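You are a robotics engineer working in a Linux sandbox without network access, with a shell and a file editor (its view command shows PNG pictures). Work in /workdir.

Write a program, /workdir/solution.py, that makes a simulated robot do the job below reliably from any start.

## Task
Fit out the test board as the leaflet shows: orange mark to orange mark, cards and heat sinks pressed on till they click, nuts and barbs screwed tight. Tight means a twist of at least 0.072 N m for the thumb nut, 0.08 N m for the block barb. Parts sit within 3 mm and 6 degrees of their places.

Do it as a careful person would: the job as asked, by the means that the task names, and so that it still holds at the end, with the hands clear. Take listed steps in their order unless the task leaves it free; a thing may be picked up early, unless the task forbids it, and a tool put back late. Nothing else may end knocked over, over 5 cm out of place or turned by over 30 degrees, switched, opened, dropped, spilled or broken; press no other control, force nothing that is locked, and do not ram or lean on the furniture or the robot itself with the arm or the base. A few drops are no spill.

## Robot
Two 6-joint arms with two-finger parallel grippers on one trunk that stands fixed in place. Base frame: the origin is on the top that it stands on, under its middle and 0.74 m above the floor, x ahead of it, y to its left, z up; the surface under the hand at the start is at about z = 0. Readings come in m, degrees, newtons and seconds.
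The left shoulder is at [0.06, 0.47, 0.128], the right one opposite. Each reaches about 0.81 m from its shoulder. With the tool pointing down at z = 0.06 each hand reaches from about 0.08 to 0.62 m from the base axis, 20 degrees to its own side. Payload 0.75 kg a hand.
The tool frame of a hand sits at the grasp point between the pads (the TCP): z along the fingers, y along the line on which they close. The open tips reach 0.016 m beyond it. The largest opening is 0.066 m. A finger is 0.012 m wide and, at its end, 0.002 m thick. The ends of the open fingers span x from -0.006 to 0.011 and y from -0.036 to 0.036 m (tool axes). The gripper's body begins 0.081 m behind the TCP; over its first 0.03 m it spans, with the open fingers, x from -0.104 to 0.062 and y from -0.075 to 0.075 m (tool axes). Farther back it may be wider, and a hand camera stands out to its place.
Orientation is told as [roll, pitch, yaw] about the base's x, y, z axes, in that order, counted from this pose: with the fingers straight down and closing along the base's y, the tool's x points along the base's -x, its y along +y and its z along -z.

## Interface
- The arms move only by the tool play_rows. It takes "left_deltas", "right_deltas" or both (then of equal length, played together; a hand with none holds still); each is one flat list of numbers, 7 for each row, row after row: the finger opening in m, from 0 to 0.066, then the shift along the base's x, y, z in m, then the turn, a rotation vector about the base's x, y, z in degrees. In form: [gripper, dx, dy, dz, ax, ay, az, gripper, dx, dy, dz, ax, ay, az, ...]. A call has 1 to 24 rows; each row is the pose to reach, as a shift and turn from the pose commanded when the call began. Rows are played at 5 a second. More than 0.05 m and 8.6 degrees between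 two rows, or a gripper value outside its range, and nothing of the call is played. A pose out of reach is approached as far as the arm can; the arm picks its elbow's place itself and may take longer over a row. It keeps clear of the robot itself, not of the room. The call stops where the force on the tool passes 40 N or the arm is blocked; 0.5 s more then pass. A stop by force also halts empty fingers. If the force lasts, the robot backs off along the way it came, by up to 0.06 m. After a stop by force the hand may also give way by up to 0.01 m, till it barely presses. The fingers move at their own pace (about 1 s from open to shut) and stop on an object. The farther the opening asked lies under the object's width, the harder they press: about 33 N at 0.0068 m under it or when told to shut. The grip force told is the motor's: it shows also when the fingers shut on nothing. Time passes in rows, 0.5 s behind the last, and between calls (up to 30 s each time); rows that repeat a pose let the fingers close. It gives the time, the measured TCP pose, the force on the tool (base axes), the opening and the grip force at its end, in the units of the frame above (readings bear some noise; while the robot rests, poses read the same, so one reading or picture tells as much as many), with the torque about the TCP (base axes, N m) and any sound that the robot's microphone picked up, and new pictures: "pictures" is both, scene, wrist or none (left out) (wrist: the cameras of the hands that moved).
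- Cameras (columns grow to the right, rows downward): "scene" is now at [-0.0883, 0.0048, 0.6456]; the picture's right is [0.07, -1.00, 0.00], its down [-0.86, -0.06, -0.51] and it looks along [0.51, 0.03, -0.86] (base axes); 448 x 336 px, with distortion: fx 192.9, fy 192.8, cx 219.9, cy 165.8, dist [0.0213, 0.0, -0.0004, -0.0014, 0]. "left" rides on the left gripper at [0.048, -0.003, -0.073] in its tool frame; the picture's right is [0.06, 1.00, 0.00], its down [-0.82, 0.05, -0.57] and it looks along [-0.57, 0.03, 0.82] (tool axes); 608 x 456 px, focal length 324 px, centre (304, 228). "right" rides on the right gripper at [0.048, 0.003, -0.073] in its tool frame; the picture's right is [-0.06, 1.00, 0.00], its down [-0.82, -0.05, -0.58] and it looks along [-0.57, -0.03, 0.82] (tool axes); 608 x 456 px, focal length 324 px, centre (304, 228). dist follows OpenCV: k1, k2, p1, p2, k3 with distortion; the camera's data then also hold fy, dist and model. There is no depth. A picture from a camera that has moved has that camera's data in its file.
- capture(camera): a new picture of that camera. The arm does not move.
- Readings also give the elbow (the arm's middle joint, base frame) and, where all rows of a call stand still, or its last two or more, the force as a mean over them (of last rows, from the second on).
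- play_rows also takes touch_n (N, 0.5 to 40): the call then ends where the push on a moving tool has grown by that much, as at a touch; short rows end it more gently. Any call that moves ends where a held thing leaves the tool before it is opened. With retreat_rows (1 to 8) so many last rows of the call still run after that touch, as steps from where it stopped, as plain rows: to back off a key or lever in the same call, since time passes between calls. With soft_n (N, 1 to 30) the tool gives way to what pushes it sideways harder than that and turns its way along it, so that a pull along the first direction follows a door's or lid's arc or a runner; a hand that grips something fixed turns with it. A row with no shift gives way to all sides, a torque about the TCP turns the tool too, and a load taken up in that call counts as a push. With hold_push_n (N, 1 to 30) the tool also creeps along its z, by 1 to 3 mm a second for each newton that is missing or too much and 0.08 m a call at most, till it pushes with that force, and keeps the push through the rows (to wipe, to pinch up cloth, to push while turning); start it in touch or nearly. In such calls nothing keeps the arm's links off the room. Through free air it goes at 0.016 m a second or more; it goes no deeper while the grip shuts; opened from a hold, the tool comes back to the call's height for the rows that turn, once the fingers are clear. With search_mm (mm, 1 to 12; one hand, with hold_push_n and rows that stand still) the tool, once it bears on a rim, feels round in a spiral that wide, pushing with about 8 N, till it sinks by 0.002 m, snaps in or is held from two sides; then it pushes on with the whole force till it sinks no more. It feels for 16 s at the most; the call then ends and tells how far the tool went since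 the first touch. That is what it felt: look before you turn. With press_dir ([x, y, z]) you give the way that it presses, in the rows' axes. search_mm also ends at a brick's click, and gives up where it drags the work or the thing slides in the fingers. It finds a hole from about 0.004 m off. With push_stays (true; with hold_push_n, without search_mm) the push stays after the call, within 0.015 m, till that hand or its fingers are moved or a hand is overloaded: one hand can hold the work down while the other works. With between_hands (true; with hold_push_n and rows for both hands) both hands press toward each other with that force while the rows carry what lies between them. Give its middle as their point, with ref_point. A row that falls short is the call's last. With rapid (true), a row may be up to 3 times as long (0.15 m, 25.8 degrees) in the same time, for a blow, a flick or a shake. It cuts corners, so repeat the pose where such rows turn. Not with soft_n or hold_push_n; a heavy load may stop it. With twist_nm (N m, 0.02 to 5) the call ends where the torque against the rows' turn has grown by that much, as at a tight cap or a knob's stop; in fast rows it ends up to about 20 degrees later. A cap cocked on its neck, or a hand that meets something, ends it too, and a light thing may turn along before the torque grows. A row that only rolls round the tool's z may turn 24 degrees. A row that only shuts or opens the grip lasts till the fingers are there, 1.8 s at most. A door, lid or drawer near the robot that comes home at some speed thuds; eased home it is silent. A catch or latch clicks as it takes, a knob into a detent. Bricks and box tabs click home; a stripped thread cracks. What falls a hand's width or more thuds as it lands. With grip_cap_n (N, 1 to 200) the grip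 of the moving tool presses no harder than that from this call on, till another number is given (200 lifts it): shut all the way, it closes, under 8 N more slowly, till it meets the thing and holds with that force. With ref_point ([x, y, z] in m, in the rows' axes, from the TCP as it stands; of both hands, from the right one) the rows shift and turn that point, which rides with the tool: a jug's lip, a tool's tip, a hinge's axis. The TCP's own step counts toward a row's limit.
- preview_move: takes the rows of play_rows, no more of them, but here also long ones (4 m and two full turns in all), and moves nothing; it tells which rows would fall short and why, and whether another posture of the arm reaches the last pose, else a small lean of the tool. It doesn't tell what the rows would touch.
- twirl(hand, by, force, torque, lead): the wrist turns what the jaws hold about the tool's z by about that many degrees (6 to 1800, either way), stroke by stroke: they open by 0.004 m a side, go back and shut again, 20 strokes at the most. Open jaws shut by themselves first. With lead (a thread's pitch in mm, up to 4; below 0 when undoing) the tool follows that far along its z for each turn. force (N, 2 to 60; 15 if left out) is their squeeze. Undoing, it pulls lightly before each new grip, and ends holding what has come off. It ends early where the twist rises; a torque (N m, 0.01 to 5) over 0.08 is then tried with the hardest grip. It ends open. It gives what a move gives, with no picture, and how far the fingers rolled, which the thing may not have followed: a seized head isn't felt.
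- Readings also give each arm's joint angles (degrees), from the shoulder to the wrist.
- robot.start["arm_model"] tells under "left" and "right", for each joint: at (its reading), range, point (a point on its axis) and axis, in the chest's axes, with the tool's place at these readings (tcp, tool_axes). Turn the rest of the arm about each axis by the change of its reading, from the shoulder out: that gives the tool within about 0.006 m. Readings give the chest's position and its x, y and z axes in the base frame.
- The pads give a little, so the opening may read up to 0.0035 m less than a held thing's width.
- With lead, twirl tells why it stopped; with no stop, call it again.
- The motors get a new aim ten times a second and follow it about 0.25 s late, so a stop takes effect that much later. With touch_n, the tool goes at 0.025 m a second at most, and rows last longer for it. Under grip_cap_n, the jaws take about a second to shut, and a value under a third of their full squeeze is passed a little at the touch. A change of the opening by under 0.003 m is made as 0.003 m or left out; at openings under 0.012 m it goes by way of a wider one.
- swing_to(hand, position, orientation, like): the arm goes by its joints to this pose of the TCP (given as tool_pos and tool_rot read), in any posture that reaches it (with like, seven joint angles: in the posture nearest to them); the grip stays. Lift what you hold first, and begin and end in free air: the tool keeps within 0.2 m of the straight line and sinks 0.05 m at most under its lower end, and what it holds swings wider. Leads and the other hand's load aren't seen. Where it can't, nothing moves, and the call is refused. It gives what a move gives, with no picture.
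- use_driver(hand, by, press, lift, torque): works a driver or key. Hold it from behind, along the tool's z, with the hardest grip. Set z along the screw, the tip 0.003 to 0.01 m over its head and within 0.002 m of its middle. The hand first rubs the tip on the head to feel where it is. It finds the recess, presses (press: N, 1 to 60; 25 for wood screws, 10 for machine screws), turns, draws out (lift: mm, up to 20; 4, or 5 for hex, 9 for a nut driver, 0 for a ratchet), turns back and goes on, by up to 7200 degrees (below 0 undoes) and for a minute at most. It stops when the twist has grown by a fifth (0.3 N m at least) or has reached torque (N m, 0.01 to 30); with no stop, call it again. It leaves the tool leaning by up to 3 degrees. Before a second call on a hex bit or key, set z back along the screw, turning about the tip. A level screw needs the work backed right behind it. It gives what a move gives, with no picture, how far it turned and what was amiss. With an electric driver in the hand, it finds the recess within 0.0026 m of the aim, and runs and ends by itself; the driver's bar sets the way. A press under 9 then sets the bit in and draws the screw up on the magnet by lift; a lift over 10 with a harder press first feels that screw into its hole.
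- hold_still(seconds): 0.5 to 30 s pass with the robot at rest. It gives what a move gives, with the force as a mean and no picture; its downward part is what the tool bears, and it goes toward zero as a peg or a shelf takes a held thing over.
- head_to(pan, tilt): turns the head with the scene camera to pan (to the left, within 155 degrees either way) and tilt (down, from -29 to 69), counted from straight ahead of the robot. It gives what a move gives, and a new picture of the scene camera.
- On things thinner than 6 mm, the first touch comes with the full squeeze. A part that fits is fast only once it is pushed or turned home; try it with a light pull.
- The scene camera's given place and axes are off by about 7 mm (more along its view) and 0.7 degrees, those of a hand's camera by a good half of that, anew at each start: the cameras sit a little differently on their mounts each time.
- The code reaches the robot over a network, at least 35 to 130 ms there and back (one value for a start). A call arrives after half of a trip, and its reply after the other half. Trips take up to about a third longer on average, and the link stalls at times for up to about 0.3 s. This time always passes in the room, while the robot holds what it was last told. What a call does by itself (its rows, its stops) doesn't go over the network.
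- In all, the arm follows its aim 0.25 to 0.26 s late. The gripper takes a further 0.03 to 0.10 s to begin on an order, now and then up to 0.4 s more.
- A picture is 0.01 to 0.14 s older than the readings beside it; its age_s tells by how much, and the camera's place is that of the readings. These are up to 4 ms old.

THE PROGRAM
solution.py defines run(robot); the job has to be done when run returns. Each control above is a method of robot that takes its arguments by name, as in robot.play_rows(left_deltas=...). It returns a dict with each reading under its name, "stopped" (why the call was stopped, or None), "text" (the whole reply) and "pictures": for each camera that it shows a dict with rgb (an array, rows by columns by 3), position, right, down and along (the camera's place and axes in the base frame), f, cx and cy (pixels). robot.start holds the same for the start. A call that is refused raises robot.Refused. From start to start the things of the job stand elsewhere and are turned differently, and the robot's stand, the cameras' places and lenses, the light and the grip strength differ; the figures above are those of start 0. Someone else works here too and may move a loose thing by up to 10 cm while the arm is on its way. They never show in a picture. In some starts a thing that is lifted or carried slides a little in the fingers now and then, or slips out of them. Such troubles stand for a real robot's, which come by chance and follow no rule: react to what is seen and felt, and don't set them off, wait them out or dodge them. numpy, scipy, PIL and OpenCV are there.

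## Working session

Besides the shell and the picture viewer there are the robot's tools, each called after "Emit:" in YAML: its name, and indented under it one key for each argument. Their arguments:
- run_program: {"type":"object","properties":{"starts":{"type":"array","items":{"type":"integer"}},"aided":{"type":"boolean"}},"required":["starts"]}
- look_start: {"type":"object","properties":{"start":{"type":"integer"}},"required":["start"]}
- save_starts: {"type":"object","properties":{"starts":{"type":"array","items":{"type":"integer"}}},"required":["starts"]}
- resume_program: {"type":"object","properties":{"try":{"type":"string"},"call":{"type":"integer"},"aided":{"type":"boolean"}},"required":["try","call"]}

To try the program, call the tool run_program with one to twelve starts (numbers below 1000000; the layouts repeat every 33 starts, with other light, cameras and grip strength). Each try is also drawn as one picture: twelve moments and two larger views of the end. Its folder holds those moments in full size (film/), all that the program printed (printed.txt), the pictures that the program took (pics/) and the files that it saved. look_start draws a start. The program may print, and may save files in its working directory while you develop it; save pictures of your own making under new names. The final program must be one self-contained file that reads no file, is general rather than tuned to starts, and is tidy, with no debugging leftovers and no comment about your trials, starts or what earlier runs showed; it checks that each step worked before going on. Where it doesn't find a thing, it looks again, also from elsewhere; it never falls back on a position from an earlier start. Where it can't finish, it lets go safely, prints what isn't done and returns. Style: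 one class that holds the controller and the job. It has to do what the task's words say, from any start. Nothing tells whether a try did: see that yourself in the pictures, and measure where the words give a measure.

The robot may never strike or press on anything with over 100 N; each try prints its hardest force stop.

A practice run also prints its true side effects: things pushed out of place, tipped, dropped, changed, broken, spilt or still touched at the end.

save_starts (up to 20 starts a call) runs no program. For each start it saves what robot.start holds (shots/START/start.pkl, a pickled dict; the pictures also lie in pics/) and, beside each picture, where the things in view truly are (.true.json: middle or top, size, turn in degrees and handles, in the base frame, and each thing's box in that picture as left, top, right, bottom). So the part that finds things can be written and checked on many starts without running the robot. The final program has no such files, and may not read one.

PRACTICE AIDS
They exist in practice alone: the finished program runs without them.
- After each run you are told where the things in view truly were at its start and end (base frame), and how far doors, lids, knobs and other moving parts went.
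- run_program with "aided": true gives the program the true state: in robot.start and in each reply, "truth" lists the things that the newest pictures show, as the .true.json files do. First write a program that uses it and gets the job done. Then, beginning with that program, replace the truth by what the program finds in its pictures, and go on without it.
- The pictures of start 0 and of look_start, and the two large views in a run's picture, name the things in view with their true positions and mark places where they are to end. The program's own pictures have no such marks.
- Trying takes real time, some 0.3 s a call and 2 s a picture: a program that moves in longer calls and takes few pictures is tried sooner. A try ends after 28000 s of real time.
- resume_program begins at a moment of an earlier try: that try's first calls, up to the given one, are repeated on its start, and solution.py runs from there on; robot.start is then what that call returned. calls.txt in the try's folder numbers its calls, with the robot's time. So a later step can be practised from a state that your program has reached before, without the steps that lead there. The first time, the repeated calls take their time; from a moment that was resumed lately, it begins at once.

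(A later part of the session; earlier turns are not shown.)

```bash
cd /workdir; cat src/75_plan.py src/80_handle.py
```

```text
    # -------------------------------------------------------------------------- choosing grasps

    def reach_costs(self, arm, tools, widths, part, rise):
        """What it costs to have the hand at each of the tool frames around the part; infinite where it can't.

        The hand must also get to stand back from there, and to rise by that much."""
        shape, tools = tools.shape[:-2], tools.reshape(-1, 4, 4)
        widths, q = np.broadcast_to(widths, shape).ravel(), joints_for(arm, tools)
        rows = np.flatnonzero(within_range(arm, q, 2 * DEG) & (carry(tools, PALM.corners)[..., 2].min(1) > 5))
        for away in (backed(tools, STAND_OFF), raised(tools, rise)):
            rows = rows[within_range(arm, joints_for(arm, away[rows]), 1.5 * DEG)] if len(rows) else rows
        costs = np.full(len(q), np.inf)
        for width in np.unique(widths[rows]):
            own = rows[widths[rows] == width]
            for play, cost in ((PLAY[0], 0.6), (PLAY[1], 0.0)):
                own = own[self.is_free(arm, q[own], 0, min(width + play, 66), part, alone=True)]
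                costs[own] = cost
        slack = np.abs(q[:, None] - JOINT_RANGE[arm.name]).min(1) / np.radians([15, 15, 25, 20, 15, 40])
        return (costs + 0.4 * (np.maximum(1 - slack, 0) ** 2).sum(1)).reshape(shape)

    def grasp_costs(self, part, poses, rise):
        """The costs of all grasps at each of the part's poses (arms x poses x grasps)."""
        kind = part.kind
        return kind.cost + np.array([self.reach_costs(arm, poses[:, None] @ kind.grasps, kind.width, part, rise)
                                     for arm in self.arms])

    def free_seats(self, kind):
        taken = [part.seat for part in self.parts if part.kind is kind]
        return [seat for seat in range(len(kind.seats)) if seat not in taken]

    def table_places(self, part, rests):
        """Poses in which the part can be put down on the bare table, half of them within reach of both arms."""
        kind, heights = part.kind, self.heights(part)[0]
        room = cv2.distanceTransform(np.uint8(heights <= heights.min()), cv2.DIST_L2, 3)
        spots = np.c_[self.random.uniform(*TABLE, (20000, 2)), np.zeros(20000)]
        spots = spots[room.take(cell_of(spots)) > kind.radius + 12]
        shared = np.max([length(spots - arm.shoulder[:3, 3]) for arm in self.arms], 0)
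        spots = np.vstack([spots[np.argsort(shared)[:960:12]], spots[length(spots) < 420][:80]])
        rests = rests[self.random.choice(len(rests), len(spots)) * (self.random.random(len(spots)) < 0.4)]
        poses = frame(spots) @ about(Z, self.random.uniform(0, 2 * np.pi, len(spots))) @ rests
        return raised(poses, -carry(poses, kind.model.corners)[..., 2:].min(1))

    def meeting_places(self, count):
        """Poses in the air between the arms at which one can hand a part to the other."""
        spots = carry(self.base, self.random.uniform((190, -70, 170), (400, 70, 330), (count, 3)))
        return frame(spots, Rotation.from_quat(self.random.normal(size=(count, 4))).as_matrix())

    def hands_agree(self, kind, first, width):
        """Which of a kind's grasps leave room for another hand that holds the part with the first."""
        bodies = hand_bodies(first, width + PLAY[1])
        points = np.array([hand_points(width + PLAY[1])[0] for width in kind.width])
        places = points @ np.swapaxes(kind.grasps[:, :3, :3], 1, 2) + kind.grasps[:, None, :3, 3]
        return ~touching(places, 6 + 6 * (points[..., 2] < -40), bodies).any(1)

    def plan(self, part, thorough, aside=False):
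        """What it costs to get the part fitted from each grasp of each arm, and from each stop on the way.

        thorough: with stops at all. aside: the part is to be put down on the table in any case."""
        kind = part.kind
        seats = (kind.seats[self.free_seats(kind), None] @ spins_of(kind)[:kind.folds or 1]).reshape(-1, 4, 4)
        final = np.where(kind.fits, self.grasp_costs(part, seats, kind.entry + 25).min(1), np.inf)
        plan = Record(held=final, table=np.zeros((0, 4, 4)), air=np.zeros((0, 4, 4)))
        if not (thorough or aside):
            return plan
        plan.table = self.table_places(part, kind.rests)
        on_table = self.grasp_costs(part, plan.table, LIFT)
        if kind.radius > 50:
            plan.air = self.meeting_places(900)
            in_air = self.grasp_costs(part, plan.air, 0)
            clash = np.where([self.hands_agree(kind, *grasp) for grasp in zip(kind.grasps, kind.width)], 0, np.inf)
        for _ in range(3):
            plan.from_table = STOP_COST + (on_table + plan.held[:, None]).min((0, 2))
            held = (on_table + plan.from_table[:, None]).min(1)
            if len(plan.air):
                plan.from_air = STOP_COST + in_air + plan.held[:, None]
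                onward = np.array([(plan.from_air[::-1] + row).min(2) for row in clash]).transpose(1, 2, 0)
                held = np.minimum(held, (in_air + onward).min(1))
            plan.held = np.minimum(final, held)
        if aside:
            plan.from_table, plan.air = np.minimum(plan.from_table, 20), plan.air[:0]
            plan.held = (on_table + plan.from_table[:, None]).min(1)
        return plan

    def choose_grasp(self, part, plan):
        """The cost, the arm and the number of the best grasp of a resting part."""
        costs = self.grasp_costs(part, part.pose[None], LIFT)[:, 0] + plan.held
        costs += self.random.uniform(0, 0.02 + 0.5 * part.failures, costs.shape)
        side, grasp = np.unravel_index(np.argmin(costs), costs.shape)
        return costs[side, grasp], self.arms[side], grasp

    def best_grasp(self, part, aside):
        for thorough in (False, True):
            plan = self.plan(part, thorough, aside)
            cost, arm, grasp = self.choose_grasp(part, plan)
            if cost < STOP_COST or aside:
                break
        return cost, arm, grasp, plan

    # -------------------------------------------------------------------------- taking and putting down

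    def opening_at(self, arm, tool, width, part):
        """How far the fingers can open around a part, with the tool there."""
        wide = min(width + PLAY[1], 66)
        roomy = self.is_free(arm, joints_for(arm, tool)[None], 0, wide, part, alone=True)[0]
        return wide if roomy else min(width + PLAY[0], 66)

    def holds(self, arm):
        return arm.load is not None and -4 < arm.width - arm.load.kind.width[arm.grasp] < 2.5

    def holder(self, part):
        return next((arm for arm in self.arms if arm.load is part), None)

    def held_pose(self, arm):
        return self.tool(arm) @ arm.grip

    def shut(self, arm, squeeze):
        self.set_fingers(arm, 0, grip_cap_n=squeeze)
        self.play(arm, [arm.q], touches=True)

    def take(self, arm, part, grasp):
        """Takes a part from where it rests, or from the other hand."""
        kind, width, giver = part.kind, part.kind.width[grasp], self.other(arm)
        tool = part.pose @ kind.grasps[grasp]
        opening = self.opening_at(arm, tool, width, part)
        self.set_fingers(arm, opening, grip_cap_n=200)
        self.travel(arm, joints_for(arm, backed(tool, STAND_OFF)), rest=2)
        view = self.look(arm)
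        doubt = doubt_along(view.pose[:3, 3] - part.seen[:3, 3], 0.25, 1, 30 / kind.radius)
        seen, _, share = fit_edges(self.sights_of(part, [view]), part.seen, doubt)
        self.note('stand-off', part, gap(seen, part.seen), share)
        if share < 0.5 * part.share:
            raise Setback(f'the {kind.name} is not where it was')
        tool = frame((seen[:3, 3] - part.seen[:3, 3]) * (1, 1, giver.load is part)) @ tool
        self.slide(arm, backed(tool, 0.8 * STAND_OFF), backed(tool, 4), speed=12, rest=2)
        self.slide(arm, tool, speed=4, rest=2)
        self.note('arrived', part, gap(tool, self.tool(arm)))
        if length(gap(tool, self.tool(arm))[:3]) > 5:
            raise Setback(f'the fingers do not get around the {kind.name}')
        self.settle(arm, tool, frame(TIP * Z), np.r_[1.1, 1.1, min(kind.half[2] / 5, 1), [2 * DEG] * 3], 6)
        miss = gap(invert(self.tool(arm)) @ tool, UPRIGHT) * (1, 0, 1, 0, 1, 0)
        self.note('settled', part, gap(tool, self.tool(arm)))
        self.shut(arm, kind.squeeze)
        arm.load, arm.grasp, arm.grip, arm.share = part, grasp, nudged(UPRIGHT, miss) @ invert(kind.grasps[grasp]), 0
        self.note('closed', part, arm.width - width, arm.squeeze)
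        if not self.holds(arm):
            arm.load = None
            self.set_fingers(arm, opening)
            raise Setback(f'the fingers missed the {kind.name}')
        if giver.load is part:
            self.let_go(giver)
        else:
            self.slide(arm, raised(self.tool(arm), LIFT), speed=8, rest=2)
        self.check_grip(arm)

    def call_witness(self, arm):
        """Has the other hand's camera look at the part that the arm holds from the side. Gives that arm if it got there."""
        other, kind, pose, now = self.other(arm), arm.load.kind, self.held_pose(arm), arm.q
        if other.load is not None or not kind.folds:
            return None
        q = self.camera_at(other, pose[:3, 3], 1.6, np.array([130, 210]) + 0.7 * kind.radius, 2000, 130)
        for arm.q in joints_for(arm, np.array([raised(self.tool(arm), height) for height in (-35, 0, 25)])):
            q = q[within_range(other, q, 2 * DEG) & self.is_free(other, q, 4, 66)]
        arm.q, eyes = now, (true_tool(other, q) @ mount_frame(other))[:, :3, 3]
        hidden = sum(hidden_by(model, (invert(T) @ pose)[:3, 3], carry(invert(T), eyes)) for model, T in self.bodies(arm)[2:])
        rays, side = eyes - pose[:3, 3], pose[:3, np.argmin(kind.half)] if len(kind.homes) else self.tool(arm)[:3, 1]
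        costs = hidden + length(rays) / 400 + 0.1 * np.abs(q - other.q).max(1) - np.abs(unit(rays) @ side)
        return next((other for goal in q[np.argsort(costs)[:4]] if self.reaches(other, goal)), None)

    def check_grip(self, arm, witness=None):
        """Finds where the part lies in the hand, from the hand's own picture and that of a witness."""
        own, beside = self.look(arm), witness and self.look(witness)
        if not self.holds(arm):
            raise Setback(f'the {arm.load.kind.name} has slipped out')
        grip, share = self.grip_in(arm, own, beside)
        self.note('grip', arm.load, gap(grip, arm.grip), share, gap(grip, invert(arm.load.kind.grasps[arm.grasp])), bool(beside))
        arm.grip, arm.share = grip, share

    def grip_in(self, arm, own, beside):
        """The held part's frame in the tool's, and how well the pictures bear it out. It may have slid or swung."""
        kind, width, back = arm.load.kind, arm.load.kind.width[arm.grasp], invert(own.tool)
        views = [Record(rgb=view.rgb, f=view.f, centre=view.centre, pose=back @ view.pose,
                        blockers=[(model, back @ T) for model, T in view.blockers + self.furniture()[:1]])
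                 for view in (own, beside) if view]
        views[0].blockers[:2] = hand_bodies(UPRIGHT, width)[:2]

        def score(poses, fine):
            edges, tints = likeness(kind.model, poses, views, fine)
            return edges + 0.5 * tints

        def fitted(start, doubt):
            grip, _, share = fit_edges([(kind.model, view, view.blockers) for view in views], start, doubt)
            return Record(grip=grip, share=share, value=share + score(grip[None], 1)[0])

        down, roll = -back[:3, 2] * (1, 0, 1), 18 * bool(beside and not kind.fits[arm.grasp])
        ray = views[0].pose[:3, 3] - arm.grip[:3, 3]
        loose = doubt_of(1.5, 3) if beside else doubt_along(ray, 0.1 if arm.share else 0.25, 0.7, (1, 2, 1))
        best = fitted(arm.grip, loose)
        if arm.share and not beside and length(gap(best.grip, arm.grip)[:3]) > 0.7:
            best = fitted(arm.grip, doubt_along(down, 2, 0.2, (1, 2, 1)))
        if beside or not len(kind.homes):
            spread = np.r_[np.array([1, 0.3, 1]) * (2.5 if beside else 0.7), np.radians([1 + roll, 9, 1 + roll / 4])]
            draws, pads = self.random.normal(size=(4000 + 2000 * roll, 7)), frame((PAD_MIDDLE, 0, TIP - 5))
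            steps = draws[:, :6] * spread + (1.5 + 3 * draws[:, 6:]) * np.r_[down, 0, 0, 0]
            poses = nudged(pads, steps) @ invert(pads) @ arm.grip
            poses = climb(score, poses[np.argsort(-score(poses, 0))[:10]], 0.3 * spread, self.random)[0]
            moved = max((fitted(pose, loose) for pose in poses[:5]), key=lambda fit: fit.value)
            self.note('  other', None, gap(moved.grip, best.grip), moved.value, best.value, moved.share, best.share)
            if moved.value > best.value + 0.04 and (beside or moved.share > 1.15 * best.share + 0.04):
                best = moved
        return best.grip, best.share

    def let_go(self, arm):
        """Opens the fingers and draws the hand back."""
        self.relax(arm)
        part, tool = arm.load, self.tool(arm)
        opening = self.opening_at(arm, tool, part.kind.width[arm.grasp], part)
        part.pose, arm.load = self.held_pose(arm), None
        self.set_fingers(arm, opening)
        self.relax(arm)
        self.slide(arm, backed(tool, STAND_OFF), speed=10, rest=2)

    def put_down(self, arm, pose):
        part = arm.load
        self.travel(arm, joints_for(arm, raised(pose, LIFT) @ invert(arm.grip)), rest=2)
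        self.check_grip(arm)
        tool = pose @ invert(arm.grip)
        self.slide(arm, raised(tool, 15), raised(tool, 4), speed=12, rest=2)
        self.slide(arm, raised(tool, -2.5), speed=3, rest=2, touches=True)
        self.note('put', part, gap(self.held_pose(arm), pose))
        self.let_go(arm)
        part.pose = pose

    def can_pass(self, arm, pose, grasp):
        """Whether the other hand can take the held part at that pose with that grasp, and this one draw back then."""
        part, taker, now, clear = arm.load, self.other(arm), arm.q, True
        given, taken = pose @ invert(arm.grip), pose @ part.kind.grasps[grasp]
        for arm.q in joints_for(arm, np.array([backed(given, STAND_OFF), given])):
            clear &= self.is_free(taker, joints_for(taker, np.array([taken, backed(taken, STAND_OFF)])), 0,
                                  part.kind.width[grasp] + PLAY[1], part).all()
        arm.q = now
        return clear

    def hand_over(self, arm, places, costs):
        """Takes the part to the best meeting place (costs: places x the other hand's grasps) that suits both hands.

        The other hand takes it over there, unless it has shifted too far on the way."""
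        part = arm.load
        for place, grasp in np.transpose(np.unravel_index(np.argsort(costs, None)[:200], costs.shape)):
            if np.isfinite(costs[place, grasp]) and self.can_pass(arm, places[place], grasp):
                self.travel(arm, joints_for(arm, places[place] @ invert(arm.grip)), rest=2)
                self.check_grip(arm, self.call_witness(arm))
                part.pose = part.seen = self.held_pose(arm)
                part.share = 0.4
                if self.can_pass(arm, part.pose, grasp):
                    self.take(self.other(arm), part, grasp)
                return
        raise Setback(f'the hands cannot pass the {part.kind.name}')

    def move_on(self, arm, plan, direct):
        """Takes the held part to its seat if direct and if the grip allows that, else to the best stop on the way."""
        part, kind, side = arm.load, arm.load.kind, int(arm is self.arms[1])
        width, seats, to_tool = kind.width[arm.grasp], self.free_seats(kind), invert(arm.grip)
        poses = kind.seats[seats, None] @ spins_of(kind)
        costs = self.reach_costs(arm, raised(poses, 1) @ to_tool, width, part, kind.entry + 25)
        if kind.way == 'screw':
            costs += np.abs(joints_for(arm, poses @ to_tool)[..., 5] + 0.9 * STROKE)
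        if direct and kind.fits[arm.grasp] and np.isfinite(costs).any():
            seat, spin = np.unravel_index(np.argmin(costs), costs.shape)
            return self.fit(arm, seats[seat], poses[seat, spin])
        plan = plan if len(plan.table) else self.plan(part, True)
        places = plan.table
        on_table = self.reach_costs(arm, places @ to_tool, width, part, LIFT) + np.minimum(plan.from_table, 20)
        if len(plan.air):
            in_air = self.reach_costs(arm, plan.air @ to_tool, width, part, 0)[:, None] + plan.from_air[1 - side]
            in_air[:, ~self.hands_agree(kind, to_tool, width)] = np.inf
            if in_air.min() < on_table.min():
                return self.hand_over(arm, plan.air, in_air)
        if not np.isfinite(on_table).any():
            places = raised(self.table_places(part, frame(axes=(DOWN @ arm.grip)[None, :3, :3])), 4)
            on_table = self.reach_costs(arm, places @ to_tool, width, part, LIFT)
        if not np.isfinite(on_table).any():
            raise Setback(f'there is no place for the {kind.name}')
        return self.put_down(arm, places[np.argmin(on_table)])

    def pick_up(self, part, aside):
        """Takes a resting part in the way that gets it fitted best. Gives the plan for that, or None if there is no way."""
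        kind, place = part.kind, part.pose[:3, 3]
        cost, arm, grasp, plan = self.best_grasp(part, aside)
        near = joints_for(arm, part.pose @ kind.grasps[grasp]) if np.isfinite(cost) else None
        if not self.examine(part, self.nearest_arms(place) if near is None else [arm, self.other(arm)], near):
            self.note('not found', part)
            self.parts, self.missed_at = [other for other in self.parts if other is not part], place
            raise Setback(f'the {kind.name} is not where it was')
        if part.kind is not kind:
            raise Setback(f'that is a {part.kind.name}, not a {kind.name}')
        cost, arm, grasp, plan = self.best_grasp(part, aside)
        self.note('examined', part, part.share, gap(part.seen, part.pose), cost, arm.name, grasp)
        if not np.isfinite(cost):
            return None
        self.take(arm, part, grasp)
        return plan
```

```bash
cd /workdir; cat src/20_pads.py | cut -c1-220; sed -n 1,75p src/22_room.py
```

```text
# ------------------------------------------------------------------------------------ the board and the room

BOARD_TOP = 14.8
# x, y of the solder pads in the board's print; the cameras find their place by them.
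PADS = np.array("""
-78.6 -101.8 -79.5 -98.4 -79.5 -95.9 -76.0 -26.3 -79.7 7.6 -77.5 16.5 -78.3 55.8 -76.0 63.7 -76.6 66.1 -73.6 -88.6
-72.1 -72.4 -72.1 -69.6 -73.3 -57.1 -65.2 -45.5 -65.2 -39.6 -66.2 -32.2 -72.8 63.9 -71.0 68.1 -59.7 -96.0 -62.7 -89.5
-58.6 -73.0 -55.9 -73.0 -64.2 -61.8 -55.4 -56.1 -63.0 -26.7 -56.5 -22.5 -59.5 -15.4 -56.3 8.4 -52.0 -90.7 -46.2 -60.2
-51.4 -45.4 -48.8 -40.7 -46.4 -17.8 -51.8 31.3 -48.3 33.9 -51.2 66.9 -41.4 -116.6 -37.4 -110.1 -38.9 -92.4 -43.2 -92.4
-42.8 -58.4 -36.2 -39.6 -42.7 -34.7 -43.0 -28.9 -35.7 -28.9 -35.6 -21.4 -40.4 -20.5 -37.4 -14.7 -42.7 4.0 -42.1 23.3
-41.8 28.9 -36.7 39.3 -36.9 64.0 -43.3 67.0 -37.3 89.5 -32.2 -69.1 -29.6 -69.1 -28.3 -55.2 -25.7 -55.2 -31.2 -45.1
-30.9 -39.6 -30.8 -5.5 -28.5 -2.9 -31.3 -2.9 -26.7 1.0 -28.0 16.5 -26.9 48.2 -29.3 66.4 -19.6 -117.4 -22.2 -117.4
-18.7 -66.4 -20.9 -59.5 -18.0 -43.6 -17.6 -38.7 -15.6 31.6 -19.9 50.5 -21.8 52.4 -24.4 52.5 -19.5 66.0 -12.5 -71.9
-14.5 -65.5 -14.6 -59.2 -8.4 -59.1 -10.8 -54.3 -7.7 -41.7 -9.4 -40.0 -10.5 -23.4 -9.7 25.8 -10.9 31.4 -9.8 54.5 -11.5
59.0 -14.5 63.4 -12.8 69.7 -3.8 -109.7 -3.6 -94.3 -1.3 -90.5 -3.7 -73.1 -0.6 -69.2 1.3 -33.5 4.0 -33.5 2.7 -29.8 -4.9
35.0 3.6 44.0 2.6 91.1 -3.0 91.1 5.7 -117.2 5.7 -69.4 13.2 -30.4 14.6 -23.9 8.5 -23.4 6.4 23.5 14.2 36.5 9.8 41.0 7.0
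51.1 7.0 53.6 24.5 -59.7 24.2 -48.9 17.9 -34.8 23.8 -24.3 23.7 49.0 19.8 50.0 19.8 52.7 18.9 59.7 21.6 59.7 32.4 -97.1
26.7 -68.5 28.0 -35.9 34.1 -34.4 26.4 -24.3 34.5 17.7 33.1 35.1 31.0 41.3 34.4 63.6 31.5 69.6 31.4 72.3 38.6 -119.5
36.8 -34.4 40.9 -8.7 38.8 -3.1 38.7 -0.4 42.6 0.6 42.9 24.6 41.5 29.4 41.5 32.1 36.3 36.1 39.7 40.7 36.2 41.4 40.7
43.7 41.5 89.5 51.3 -117.8 53.2 -89.8 53.2 -87.1 47.3 -86.9 54.6 -72.7 48.0 -66.1 50.7 -66.1 48.7 13.2 49.0 31.3 46.4
31.3 51.0 35.5 53.9 64.4 50.1 89.1 57.2 -88.6 64.0 -70.2 59.5 -61.7 64.4 -61.6 56.9 -48.7 63.7 -31.0 56.1 -30.8 55.6
-26.0 55.8 -23.4 63.6 -23.2 59.8 1.9 64.4 4.2 63.9 33.4 63.9 36.0 57.8 65.0 57.7 69.4 62.2 73.5 64.8 97.2 69.5 -58.1
70.1 -45.9 67.4 -45.9 72.6 -34.9 72.6 -32.4 70.3 63.5 68.6 92.8 82.2 -98.1 81.4 -65.6 79.4 -31.2 80.2 32.4 80.2 35.0
78.9 62.6 76.6 92.8 89.0 -102.9 86.6 -31.4 89.4 -25.6 94.7 -24.8 93.2 -0.6 88.9 4.5 89.0 6.9 85.7 9.8 101.9 -79.3
102.0 -76.4 98.4 -25.5 95.8 -0.6 98.9 1.5 104.2 8.6 95.5 86.3 98.0 89.6 98.0 92.1 113.1 -100.8 111.6 -86.9 114.3 -61.6
112.6 -31.5 112.6 -28.8 108.2 -27.8 110.3 -22.1 107.6 -22.1 110.0 8.6 110.0 14.4 106.0 69.1 112.3 71.3 112.4 77.1
110.4 104.7 121.2 -65.5 121.5 -25.3 116.8 -4.3 119.2 9.7 116.6 9.8 121.1 13.8 119.6 24.0 115.7 30.3 119.9 31.3 115.7
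33.0 122.3 41.3 116.7 41.6 118.7 57.8 118.8 60.5 118.1 71.3 118.1 77.1 126.3 -94.2 129.7 -88.9 133.5 -70.7 128.2 -62.2
133.0 -56.5 130.8 -53.7 131.8 -43.3 125.6 22.8 125.4 30.3 127.1 37.2 132.7 64.3 125.6 72.6 131.2 73.9 129.6 86.1 132.3
86.1 125.5 105.2 136.0 -101.7 142.4 -82.5 137.8 77.5 141.8 84.0 143.4 91.3 139.0 107.7
""".split(), float).reshape(-1, 2)
STUDS, MEMORY_ROWS = grid((44, -44), (40, -40)), (78, -78, 102, -102)
POSTS = [(92, 85), (92, 5), (92, -27), (92, -69), (-68, 29), (-68, -29)]
RACK_ROWS = (187, 219, 251, 283)


def slot(half):
    """A card slot along x, with a tower at each end."""
    return [box(2 * half, 8.4, (14, 21.7)), box((-half, 9 - half), 8.4, (14, 29.7)),
            box((half - 9, half), 8.4, (14, 29.7))]


def trough(outer, inner, floor, top):
    """A block with a groove; outer and inner are each a range in x and one in y."""
    (x0, x1), (y0, y1), (a0, a1), (b0, b1) = *outer, *inner
    return [box(*outer, (0, floor), seen=False), box((x0, a0), (y0, y1), (0, top)), box((a1, x1), (y0, y1), (0, top)),
            box((x0, x1), (y0, b0), (0, top)), box((x0, x1), (b1, y1), (0, top))]


BOARD = build([
    box((-92, 156), 268, (0, 5)), box((-82, 146), 244, (5, BOARD_TOP)), box(51.4, 44, (14, 17.8)),
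    box((82, 102), (12, 78), (14, 16.5)), box((77, 107), (-63, -33), (14, 16.5)), box((-74, -62), 44, (14, 16.5)),
    box((82, 122), (107, 118), (14, 27)), box((82, 136), (-119, -106), (14, 29)),
    *[drum(4, (14, 23.5), at) for at in POSTS], *[drum(8, (14, 26.8), at) for at in STUDS],
    *[drum(4, (14, 53.7), at) for at in STUDS], *placed(frame((134, 10, 0)) @ about(Z, np.pi / 2), slot(48.8)),
    *[piece for y in MEMORY_ROWS for piece in placed(frame(y * Y), slot(73))]], 3)
PCB = build(BOARD.pieces[1:], 200)
STORES = build([
    *[piece for y in RACK_ROWS for piece in trough(((-88, 72), (y - 16, y + 16)), ((-76, 60), (y - 4, y + 4)), 4, 18)],
    *trough(((105, 149), (172, 348)), ((116, 134), (184, 336)), 4, 28),
    box((-85, 59), (-348, -172), (0, 4)), box((-73, -49), (-221, -195), (0, 14)),
    *[drum(3.4, (0, 10), at) for at in grid((-13, 27), (-197, -239, -281, -323))],
    *[piece for y in (-272, -318) for piece in ring(22, 14.2, (0, 10), (-58, y))]], 3)
RACK = build([box((-88, 72), (171, 299), (0, 18)), box((105, 149), (172, 348), (0, 28))], 200)
ROOM = build([box((-460, 440), (630, 640), (0, 3000)), box((432, 440), (-760, 640), (0, 3000)),
              box((-88, 160), (-760, -450), (0, 22)), box((-75, 145), (-760, -470), (0, 105)),
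              box((215, 440), (-760, -580), (0, 280))], 200)
MAST = build([drum(96, (0, 50)), drum(80, (0, 110)), drum(60, (0, 900))], 200)
ARM_FOOT = build([drum(212, (-128, -116)), drum(136, (-128, -40)), box((-195, 0), 115, (-128, -55))], 200)
LEAFLET = build([solid(np.vstack([grid((-96, 96), (-210, 210), [0]), grid([52.5], (-210, 210), [265])]), seen=False),
                 mark([(-96.3, -210, 0), (-96.3, 210, 0), (52.2, 210, 265), (52.2, -210, 265)], (-0.87, 0, 0.49), 'grey')], 6)
# The leaflet may stand anywhere in here until it has been seen.
LEAFLET_ROOM = build([solid(np.vstack([grid((205, 440), (-275, 310), [0]), grid((355, 440), (-275, 310), [275])]))], 200)
TABLE = np.array([(-360, -440), (415, 595)])
MAP_CORNER, MAP_SHAPE = np.array([-460, -760]), (900, 1400)
MARGINS = (0.8, 3, 7, 14, 24)

# ------------------------------------------------------------------------------------ the hands

TIP, PAD_MIDDLE = 16.0, 3.2


def finger(side):
    """One finger with its inner face at y = 0. The marks are the lines of its outline that the camera sees."""
    body = np.array([(-1.7, 0, TIP), (8.2, 0, TIP), (-1.7, 1.8, TIP), (8.2, 1.8, TIP), (15.3, 13, -15), (-10, 13, -15),
                     (-22, 0, -57), (26, 0, -57), (-22, 26, -57), (26, 26, -57), *grid((-22, 26), (0, 26), [-74])])
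    lines = np.array([(body[3], body[4]), (body[1], body[0]), (body[0], (-13.3, 2.8, -30))])
    flip, toward = np.array([1, side, 1]), unit((48, 0, -73))
    return build([solid(body * flip, seen=False)], 2), build(
        [box(1, 1, (-300, -299), seen=False), *[mark(line * flip, toward) for line in lines]], 2)


def outline_points(model, spacing):
    """Points all over a model, about that far apart."""
    dense = build([solid(piece.corners) for piece in model.pieces if piece.normal is None], spacing / 2)
    points = np.vstack([dense.edges[:, :3], dense.skin[:, :3]])
    return np.vstack([model.corners, points[np.unique(np.floor(points / spacing), axis=0, return_index=True)[1]]])


FINGERS, FINGER_LINES = ({side: finger(side)[k] for side in (-1, 1)} for k in (0, 1))
PALM = build([box(44, 152, (-99, -73)), box((-104, 25), 50, (-137, -96)), box((20, 66), 44, (-112, -66)),
              box(64, 64, (-225, -130))], 200)
UPPER = build([box(44, 56, (110, 270)), box((-25, 85), 96, (255, 325))], 200)
FORE = build([box(50, 96, (-25, 90)), box(56, 64, (90, 325))], 200)
FINGER_POINTS = np.vstack([points[(points[:, 2] <= high) & (points[:, 2] > low)] for points, high, low in (
    (outline_points(FINGERS[1], 3.5), TIP, 6), (outline_points(FINGERS[1], 8), 6, -25),
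```

```bash
cd /workdir; cat src/60_robot.py
```

```text
# ------------------------------------------------------------------------------------ the job

STAND_OFF, LIFT, STROKE = 35.0, 40.0, 150 * DEG
PLAY = (5.0, 11.0)  # By how much the fingers open beyond a part's width: where it is tight, and elsewhere.
STOP_COST = 3.0
FLUSH = {'lay': 2.5, 'press': 3.5, 'screw': 2.0}  # How far over its seat a part that is home may seem to stand.


class Setback(Exception):
    """A step did not work out; the text says how."""


class Job:
    """The controller of both arms and the job that they do."""

    def __init__(self, robot):
        self.robot = robot
        self.random = np.random.default_rng(0)
        self.arms = [Record(name=name, shoulder=frame(place), errors=np.zeros(23), doubt=np.diag(ARM_SPREAD ** 2),
                            sightings=[], bias=np.zeros(6), opening=66.0, load=None, stray=np.zeros(6))
                     for name, place in SHOULDERS.items()]
        self.base, self.parts, self.leaflet = np.eye(4), [], None
        self.fixed, self.maps, self.blanks = None, {}, []
        self.missed_at, self.clicked, self.halt = np.zeros(3), False, None
        self.read(robot.start)
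        for arm in self.arms:
            arm.aim, arm.adrift = arm.q, True

    # -------------------------------------------------------------------------- readings and rows

    def call(self, control, **arguments):
        try:
            reply = getattr(self.robot, control)(**arguments)
        except self.robot.Refused as refusal:
            raise Setback(f'{control} was refused ({refusal})') from None
        self.read(reply)
        self.clicked |= 'snap' in reply['text'] or 'click' in reply['text']
        return reply

    def read(self, reply):
        for arm in self.arms:
            if f'{arm.name}_tool_pos' in reply:
                axes = Rotation.from_euler('xyz', reply[f'{arm.name}_tool_rot'], degrees=True).as_matrix()
                place = 1000 * np.array(reply[f'{arm.name}_tool_pos']) - SHOULDERS[arm.name]
                arm.q = inverse(frame(place, axes) @ DOWN)
                arm.width = 1000 * reply[f'{arm.name}_grip_width']
                arm.squeeze = reply[f'{arm.name}_gripper_force']
                arm.force = np.array(reply[f'{arm.name}_force'])
                arm.torque = np.array(reply[f'{arm.name}_ft_torque'])
                arm.angles = list(reply[f'{arm.name}_joint angles'])

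    def tool(self, arm):
        """Where the tool is, by the arm's model and by what the last picture from near here made of it."""
        return nudged(true_tool(arm, arm.q), arm.stray)

    def play(self, arm, rows, opening=None, touches=False, **options):
        """Plays rows of joint readings to reach. Tells whether the call ran to its end.

        A joint that is to move is led by the dead band of its friction. One that is to stay is aimed at the middle
        of that band, where its motor's jitter does not stir it.
        touches: the tool may be held up short of the last row, and then goes on bearing on what it has met."""
        if arm.adrift:
            self.anchor(arm)
        arm.opening = arm.opening if opening is None else float(np.clip(opening, 0, 66))
        start, anchor, idle, aims = arm.q, arm.q, np.full(6, 2), []
        lead = arm.aim - start - dead_band(start)[0] - arm.bias
        for q in rows:
            middle, half = dead_band(q)
            moving = np.abs(q - anchor) > 0.02 * DEG
            idle = np.where(moving, 0, idle + 1)
            lead = np.where(moving, np.sign(q - anchor) * half, lead * (touches | (idle < 2)))
            anchor = np.where(moving, q, anchor)
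            aims.append(q + middle + arm.bias + lead)
        tools = forward(np.array([arm.aim, *aims]))
        steps, strides = gap(tools[1:], tools[0]), gap(tools[1:], tools[:-1])
        if length(strides[:, :3]).max() > 48 or length(strides[:, 3:]).max() > 8.2 * DEG:
            options['rapid'] = True
        deltas = np.c_[np.full(len(aims), arm.opening / 1000), steps[:, :3] / 1000, steps[:, 3:] / DEG]
        reply = self.call('play_rows', **{f'{arm.name}_deltas': deltas.ravel().tolist()}, pictures='none', **options)
        arm.aim, self.halt = aims[-1], reply['stopped'] or 'out of reach' in reply['text'] and 'a pose is out of reach'
        if self.halt:
            for each in self.arms:
                each.aim, each.adrift = each.q, True
            return False
        if not touches:
            arm.bias += 0.2 * (anchor != start) * np.clip(rows[-1] - arm.q, -0.5 * DEG, 0.5 * DEG)
        return True

    def anchor(self, arm):
        """Commands the arm's present pose outright, so that the rows' origin is known exactly again."""
        aim = arm.q + dead_band(arm.q)[0]
        tool = frame(SHOULDERS[arm.name]) @ forward(aim) @ DOWN
        with contextlib.suppress(Setback):
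            self.call('swing_to', hand=arm.name, position=(tool[:3, 3] / 1000).tolist(), like=arm.angles,
                      orientation=Rotation.from_matrix(tool[:3, :3]).as_euler('xyz', degrees=True).tolist())
            arm.aim, arm.adrift = aim, False

    def follow(self, arm, way, speed=60.0, opening=None, rest=0, **options):
        """Moves along a way of joint readings at up to speed mm a row, easing off at its end."""
        way = np.vstack([arm.q, way])
        tools = forward(way)
        steps = gap(tools[1:], tools[:-1])
        cost = np.maximum(length(steps[:, :3]) / speed, length(steps[:, 3:]) / (min(speed / 3.5, 19) * DEG))
        clock = np.r_[0, np.cumsum(cost + 1e-9)]
        times = np.linspace(0, clock[-1], int(np.ceil(clock[-1] + 0.3)) + 1)[1:]
        if clock[-1] * speed > 40:
            times = np.r_[times[:-1] * (1 - 0.2 / len(times)), clock[-1] - 0.2 * times[0], clock[-1]]
        rows = np.stack([np.interp(np.r_[times, [clock[-1]] * rest], clock, joint) for joint in way.T], -1)
        return all(self.play(arm, part, opening, **options) for part in np.array_split(rows, -(-len(rows) // 24)))

    def straight_way(self, arm, start, goal):
        step = gap(goal, start)
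        count = int(max(length(step[:3]) / 6, length(step[3:]) / (4 * DEG))) + 2
        return joints_for(arm, nudged(start, np.linspace(0, 1, count)[1:, None] * step - arm.stray))

    def arc_way(self, start, goal):
        a, b = to_cylinder(start), to_cylinder(goal)
        count = int(np.max(np.abs(b - a) / (1.5 * DEG, 12, 12, 4 * DEG, 4 * DEG, 6 * DEG))) + 2
        return from_cylinder(np.linspace(a, b, count)[1:])

    def slide(self, arm, *goals, speed=20.0, **options):
        """Takes the tool straight to each of the goals in turn."""
        way = [self.straight_way(arm, start, goal) for start, goal in zip((self.tool(arm), *goals), goals)]
        if not self.follow(arm, np.vstack(way), speed, **options):
            raise Setback(self.halt)

    def settle(self, arm, goal, point, leeway, tries=5):
        """Brings a point that rides on the tool (a frame in its axes) to where it is with the tool at the goal.

        leeway: how far it may stay off, along and about the three axes. Each try stirs as few joints as it can."""
        for _ in range(tries):
            place = self.tool(arm) @ point
            miss = gap(goal @ point, place) / leeway
            if length(miss) < 1:
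                return
            base = shoulder_frame(arm)
            slopes = np.kron(np.eye(2), base[:3, :3]) @ jacobian(
                arm.q + joint_errors(arm, arm.q), (invert(base) @ place)[:3, 3]) / leeway[:, None]
            choices = slopes * grid(*[(0, 1)] * 6)[1:, None]
            steps = np.linalg.pinv(choices) @ miss
            left = ((miss - steps @ slopes.T) ** 2).sum(1) + 0.4 * ((choices * JITTER) ** 2).sum((1, 2))
            if not self.play(arm, [arm.q + np.clip(steps[np.argmin(left)], -2 * DEG, 2 * DEG)] * 3):
                raise Setback(self.halt)

    def set_fingers(self, arm, opening, **options):
        return self.play(arm, [arm.q], opening, True, **options)

    def relax(self, arm):
        """Takes the push off the tool."""
        self.play(arm, [arm.q] * 2)

    # -------------------------------------------------------------------------- room to move

    def furnish(self, floor=0, slack=0):
        """Maps what stands fixed. floor: the height of what may lie unseen; slack: the doubt in the arms' places."""
        self.fixed, self.maps = np.zeros(MAP_SHAPE, np.int16), {}
        for model, T in self.furniture():
            heap(self.fixed, model, T)
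        self.fixed = cv2.dilate(np.maximum(self.fixed, 10 * floor), np.ones((2 * slack + 1,) * 2, np.uint8)) + 10 * slack

    def furniture(self):
        return [(BOARD, UPRIGHT), (STORES, UPRIGHT), (ROOM, UPRIGHT), (MAST, self.base),
                *[(ARM_FOOT, arm.shoulder) for arm in self.arms],
                (LEAFLET_ROOM, UPRIGHT) if self.leaflet is None else (LEAFLET, self.leaflet)]

    def resting(self, ignored=None):
        return [(part.kind.model, part.pose) for part in self.parts
                if part is not ignored and all(part is not arm.load for arm in self.arms)]

    def heights(self, ignored=None):
        """The height maps, one for each margin, of all that stands fixed and of the parts at rest."""
        bodies = self.resting(ignored)
        key = b''.join(T.tobytes() for _, T in bodies)
        if key not in self.maps:
            heights = self.fixed.copy()
            for model, T in bodies:
                heap(heights, model, T)
            self.maps = dict([*self.maps.items()][-1:] + [(key, with_margins(heights))])
        return self.maps[key]

    def other(self, arm):
        return self.arms[arm is self.arms[0]]

    def free_arms(self):
        return [arm for arm in self.arms if arm.load is None]

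    def bodies(self, arm, q=None, opening=None):
        upper, fore, tool = true_links(arm, arm.q if q is None else q)
        return hand_bodies(tool, arm.width if opening is None else opening) + [(FORE, fore), (UPPER, upper)]

    def is_free(self, arm, q, level=0, opening=None, ignored=None, alone=False):
        """Whether the arm is in range and clear at each row of q, by the margin of that level at least.

        From level 1 on, what the hand holds counts too. alone: as if the other arm were not there."""
        free = within_range(arm, q)
        free[free] = off_own_body(arm, q[free])
        points, least = hand_points(arm.width if opening is None else opening)
        if arm.load is not None and arm.load is not ignored:
            held = carry(arm.grip, arm.load.kind.outline)
            points, least = np.vstack([points, held]), np.r_[least, np.full(len(held), -1)]
        maps, count, other = self.heights(ignored), len(points), self.other(arm)
        neighbours = self.bodies(other)
        if other.load is not None and other.load is not ignored:
            neighbours.append((other.load.kind.model, self.tool(other) @ other.grip))
        for rows in np.array_split(np.flatnonzero(free), free.sum() // 600 + 1) if free.any() else ():
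            upper, fore, tool = np.float32(true_links(arm, q[rows]))
            wanted = np.broadcast_to(level, len(q))[rows, None]
            places = np.hstack([carry(T, np.float32(own))
                                for T, own in ((tool, points), (fore, FORE_POINTS), (upper, UPPER_POINTS))])
            levels = np.hstack([np.maximum(wanted, least), np.tile(np.clip(wanted, 2, 3), places.shape[1] - count)])
            hit = 10 * places[..., 2] < maps.take(levels * maps[0].size + cell_of(places))
            hit[:, :count] &= (wanted > 0) | (least >= 0)
            clear = ~hit.any(1)
            if not alone:
                clear[clear] = ~touching(places[clear], np.take(MARGINS, np.maximum(levels[clear], 2)), neighbours).any(1)
            free[rows] = clear
        return free

    def route(self, arm, goal, tries=120):
        """A clear way of joint readings to the goal, or None. The margins grow with the distance from its ends."""
        ends = np.array([to_cylinder(arm.q), to_cylinder(goal)])
        tools = true_tool(arm, np.array([arm.q, goal]))
        for k in range(tries):
            size = min(k / 40, 1) * self.random.uniform(0.3, 1)
            bends = ends + size * (self.random.normal(size=(2, 6)) * (0.25, 70, 50, 0.2, 0.2, 0.5) + (0, -30, 170, 0, 0, 0))
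            bends[:, 3:5] += size * self.random.random() * ((0, np.pi) - ends[:, 3:5])
            bends[:, 1] = np.minimum(bends[:, 1], np.sqrt(np.maximum(600 ** 2 - bends[:, 2] ** 2, 0)))
            stops = [arm.q, *(from_cylinder(bends) if k else []), goal]
            way = np.vstack([self.arc_way(a, b) for a, b in zip(stops, stops[1:])])
            marks = carry(true_tool(arm, way), HAND_MARKS)[:, None] - carry(tools, HAND_MARKS)
            away = length(marks).mean(-1)
            level = np.minimum(np.digitize(away.min(1), (12, 28, 55, 100)), 4 - 3 * k // tries)
            excused = (away[:, 0] < 8) | ((away[:, 0] < 40) & ~within_range(arm, way) & within_range(arm, way, -3 * DEG))
            if (self.is_free(arm, way, level) | excused).all():
                return way
        return None

    def travel(self, arm, goal, **options):
        """Goes to the joint readings by a clear way; the other arm makes room if it has to."""
        other = self.other(arm)
        if other.load is None and length(true_tool(arm, goal)[:2, 3] - self.tool(other)[:2, 3]) < 380:
            self.park(other)
        way, arm.stray = self.route(arm, goal), np.zeros(6)
        if way is None and other.load is None and self.park(other):
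            way = self.route(arm, goal)
        if way is None:
            raise Setback(f'no clear way for the {arm.name} arm')
        if not self.follow(arm, way, 50 if arm.load is None else 36, **options):
            raise Setback(self.halt)

    def parking(self, arm, outward):
        side = 1 if arm.name == 'left' else -1
        return from_cylinder(np.array([side * outward * DEG, 230, 300, 0, np.pi, 0]))

    def park(self, arm):
        """Takes the arm out of the other's way. Tells whether it moved."""
        places = np.array([self.parking(arm, outward) for outward in (25, 15, 5, -5)])
        if np.abs(places - arm.q).max(1).min() < 5 * DEG and self.is_free(arm, arm.q[None], 3)[0]:
            return False
        for goal in places[self.is_free(arm, places, 3)]:
            way = self.route(arm, goal)
            if way is not None:
                return self.follow(arm, way, 50)
        return False

    # -------------------------------------------------------------------------- pictures and calibration

    def shoot(self, camera):
        picture = self.call('capture', camera=camera)['pictures'][camera]
        pose = facing(picture['along'], picture['down'], 1000 * np.array(picture['position']))
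        return Record(rgb=np.ascontiguousarray(picture['rgb'], np.uint8), pose=pose, f=picture['f'],
                      centre=np.array([picture['cx'], picture['cy']]) - 0.5)

    def look(self, arm):
        """A picture of the hand's camera. Where it shows the board, the arm's model learns from it."""
        view = self.shoot(arm.name)
        view.arm, view.width, view.cover = arm, arm.width, self.bodies(self.other(arm))
        view.q = inverse(frame(-np.array(SHOULDERS[arm.name])) @ view.pose @ invert(MOUNTS[arm.name]))
        view.pose, slope = camera_model(arm, view.q)
        spread = np.sqrt(np.diag(slope @ arm.doubt @ slope.T))
        slack = float(np.clip(np.ceil(3 * (length(spread[:2]) + 250 * length(spread[3:]))), 7, 60))
        pixels, depth = project(view, np.c_[PADS, np.full(len(PADS), BOARD_TOP)])
        seen = ((pixels > 0) & (pixels < view.rgb.shape[1::-1])).all(1) & (depth > 0) & (depth < 380)
        view.fix, guess = None, view.pose
        for _ in range(0 if seen.sum() < 25 else 1 if slack < 12 else 7):
            view.fix = view.fix or locate_by_pads(view, slack)
            view.pose = nudged(guess, slope @ np.linalg.cholesky(arm.doubt) @ self.random.normal(size=23))
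        if view.fix:
            arm.sightings.append((view.q, view.fix[0], np.linalg.inv(view.fix[1] + doubt_of(0.15, 0.03))))
            refit_arm(arm)
        self.place_view(view)
        arm.stray = gap(view.tool, true_tool(arm, view.q))
        return view

    def place_view(self, view):
        """Sets where a picture was taken, by the arm's model and by the pads that it shows."""
        view.pose = camera_model(view.arm, view.q)[0]
        if view.fix:
            own, model = np.linalg.inv(view.fix[1]), np.linalg.inv(doubt_of(0.3, 0.06))
            view.pose = nudged(view.pose, np.linalg.solve(own + model, own @ gap(view.fix[0], view.pose)))
        view.tool = view.pose @ invert(mount_frame(view.arm))
        view.blockers = hand_bodies(view.tool, view.width)[:2] + self.bodies(view.arm, view.q)[3:] + view.cover
        return view

    def set_base(self, base):
        for arm in self.arms:
            shoulder = base @ frame(SHOULDERS[arm.name])
            if arm.sightings:
                arm.errors[10:13] -= gap(shoulder, arm.shoulder)[:3]
            arm.shoulder = shoulder
        self.base = base

    def find_board(self):
        """Sets the world frame roughly, by the green board in the scene camera's picture."""
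        for arm in self.arms:
            self.follow(arm, self.arc_way(arm.q, self.parking(arm, 0)), 50)
        for pan in (0, 20, -20):
            self.call('head_to', pan=pan, tilt=58)
            view = self.shoot('scene')
            top = from_above(view, view.rgb, (50, -350), (110, 190), 4, BOARD_TOP)
            green = cv2.morphologyEx(is_green(top).astype(np.uint8), cv2.MORPH_OPEN, np.ones((2, 2)))
            green = cv2.morphologyEx(green, cv2.MORPH_CLOSE, np.ones((7, 7)))
            share = cv2.blur(green.astype(np.float32), (61, 57), borderType=cv2.BORDER_CONSTANT)
            if share.max() > 0.35:
                middle = np.argwhere(share > 0.97 * share.max()).mean(0) * 4 + (50, -350)
                return self.set_base(frame((32 - middle[0], -middle[1], 0)))
        raise Setback('the board is not in sight')

    def camera_at(self, arm, spots, slant, distances, count, row=110):
        """Joint readings of random views that show the spots above the fingers, from up to that slant."""
        draw = self.random.uniform
        sight = unit(np.c_[draw(-slant, slant, (count, 2)), -np.ones(count)])
        eyes = facing(sight, about(Z, draw(-np.pi, np.pi, count))[:, :3, 1], spots - draw(*distances, (count, 1)) * sight)
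        mount = mount_frame(arm)
        return joints_for(arm, eyes @ invert(facing(mount[:3, :3] @ (0, row - 228, 324), Y, mount[:3, 3])))

    def reaches(self, arm, q):
        """Takes the open hand there. Tells whether a way led there."""
        try:
            self.travel(arm, q, rest=2)
        except Setback:
            return False
        if arm.width < 64:
            self.set_fingers(arm, 66)
        return True

    def visit(self, arm, q):
        return self.look(arm) if self.reaches(arm, q) else None

    def calibrate(self, arm):
        """Looks at the board from the places that tell most about the arm's errors. Gives the pictures."""
        spots = np.c_[self.random.uniform((-30, -80), (80, 80), (2500, 2)), np.full(2500, BOARD_TOP)]
        q = self.camera_at(arm, spots, 0.9, (215, 310), 2500, 120)
        q = q[within_range(arm, q, 4 * DEG) & self.is_free(arm, q, 2)][:150]
        slopes = np.array([camera_model(arm, row)[1] for row in q]) / np.r_[[0.3] * 3, [0.06 * DEG] * 3][:, None]
        views = []
        while len(arm.sightings) < 8:
            if len(views) > 20 or not len(q):
                raise Setback(f'the {arm.name} camera cannot make out the board')
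            gain = np.linalg.slogdet(np.eye(6) + slopes @ arm.doubt @ slopes.transpose(0, 2, 1))[1]
            best = np.argmax(gain - 0.5 * np.abs(q - arm.q).max(1))
            views.append(self.visit(arm, q[best]))
            q, slopes = np.delete(q, best, 0), np.delete(slopes, best, 0)
        self.set_base(frame(arm.errors[10:13] * (1, 1, 0)) @ self.base)
        self.park(arm)
        self.find_fingers(arm)
        return [view for view in views if view]

    def find_fingers(self, arm):
        """Learns where the camera sits on the hand, from the fingers' outlines at three openings."""
        mount, sights = mount_frame(arm), []
        for opening in (20, 42, 66):
            self.follow(arm, [arm.q], opening=opening, rest=3)
            view = self.shoot(arm.name)
            view.pose = mount
            sights += [(build(placed(frame(side * arm.width / 2 * Y), FINGER_LINES[side].pieces)), view, ())
                       for side in (-1, 1)]
        fits = [fit_edges(sights, frame(dz * Z), doubt_of((0.6, 0.6, 3), (0.2, 0.2, 1)), UPRIGHT, (6, 3, 2))
                for dz in (-4, 0, 4)]
        tool, doubt, share = max(fits, key=lambda fit: fit[2])
        lever = np.eye(6)
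        lever[:3, 3:] = np.cross(np.eye(3), mount[:3, 3]).T
        if share > 0.25:
            weight = np.linalg.inv(lever @ (doubt + doubt_of(0.25, 0.25)) @ lever.T)
            arm.sightings.append((None, invert(tool) @ mount, weight))
            refit_arm(arm)

    def shown(self, view, spots, heights):
        """Which spots on the table a picture shows from near enough and past all that stands in the way."""
        rays = view.pose[:3, 3] - spots
        seen = (length(rays) < 430) & (rays[:, 2] > 0.62 * length(rays)) & (project(view, spots)[1] > 0)
        pixels = np.clip(project(view, spots)[0], 0, np.array(view.open.shape[::-1]) - 1).astype(int)
        seen &= view.open[pixels[:, 1], pixels[:, 0]]
        line = spots[seen] + rays[seen] * np.array([0.03, 0.06, 0.12, 0.2, 0.35, 0.6])[:, None, None]
        seen[seen] = (line[..., 2] > height_at(heights, line)).all(0)
        return seen

    def survey(self, views, region, times):
        """Adds pictures till all of the region has been seen that many times, as far as the arms get to see it."""
        heights, spots = self.ground(), grid(*[np.arange(low, high, 22) for low, high in region.T])
        spots = np.c_[spots, height_at(heights, spots) + 6]
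        spots = spots[spots[:, 2] < 36]

        def tally(view):
            view.open = ~outline_mask(view, view.blockers, 10)
            view.open[:10] = view.open[380:] = view.open[:, :10] = view.open[:, -10:] = False
            return self.shown(view, spots, heights)

        counts = sum(map(tally, views), np.zeros(len(spots)))
        for arm in sorted(self.free_arms(), key=lambda arm: not views or views[-1].arm is not arm):
            q = self.camera_at(arm, self.random.choice(spots, 2500), 0.45, (270, 330), 2500, 100)
            q = q[within_range(arm, q, 2 * DEG) & self.is_free(arm, q, 3, 66, alone=True)][:300]
            mount = mount_frame(arm)
            blank = Record(rgb=np.zeros((456, 608)), f=324.0, centre=np.array([304, 228]), pose=mount,
                           blockers=hand_bodies(UPRIGHT, 66)[:2])
            tally(blank)
            sights = np.array([self.shown(Record(**{**vars(blank), 'pose': pose}), spots, heights)
                               for pose in true_tool(arm, q) @ mount]).reshape(len(q), len(spots))
            own = length(spots - arm.shoulder[:3, 3]) < length(spots - self.other(arm).shoulder[:3, 3]) + 60
            while len(q):
                gains = sights @ (np.maximum(times - counts, 0) ** 2 * own) / times
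                best = np.argmax(gains * (1 - 0.08 * np.abs(q - arm.q).max(1)))
                if gains[best] < 0.006 * len(spots) + 1:
                    break
                view, sights[best] = self.visit(arm, q[best]), False
                if view:
                    views.append(view)
                    counts += tally(view)
```

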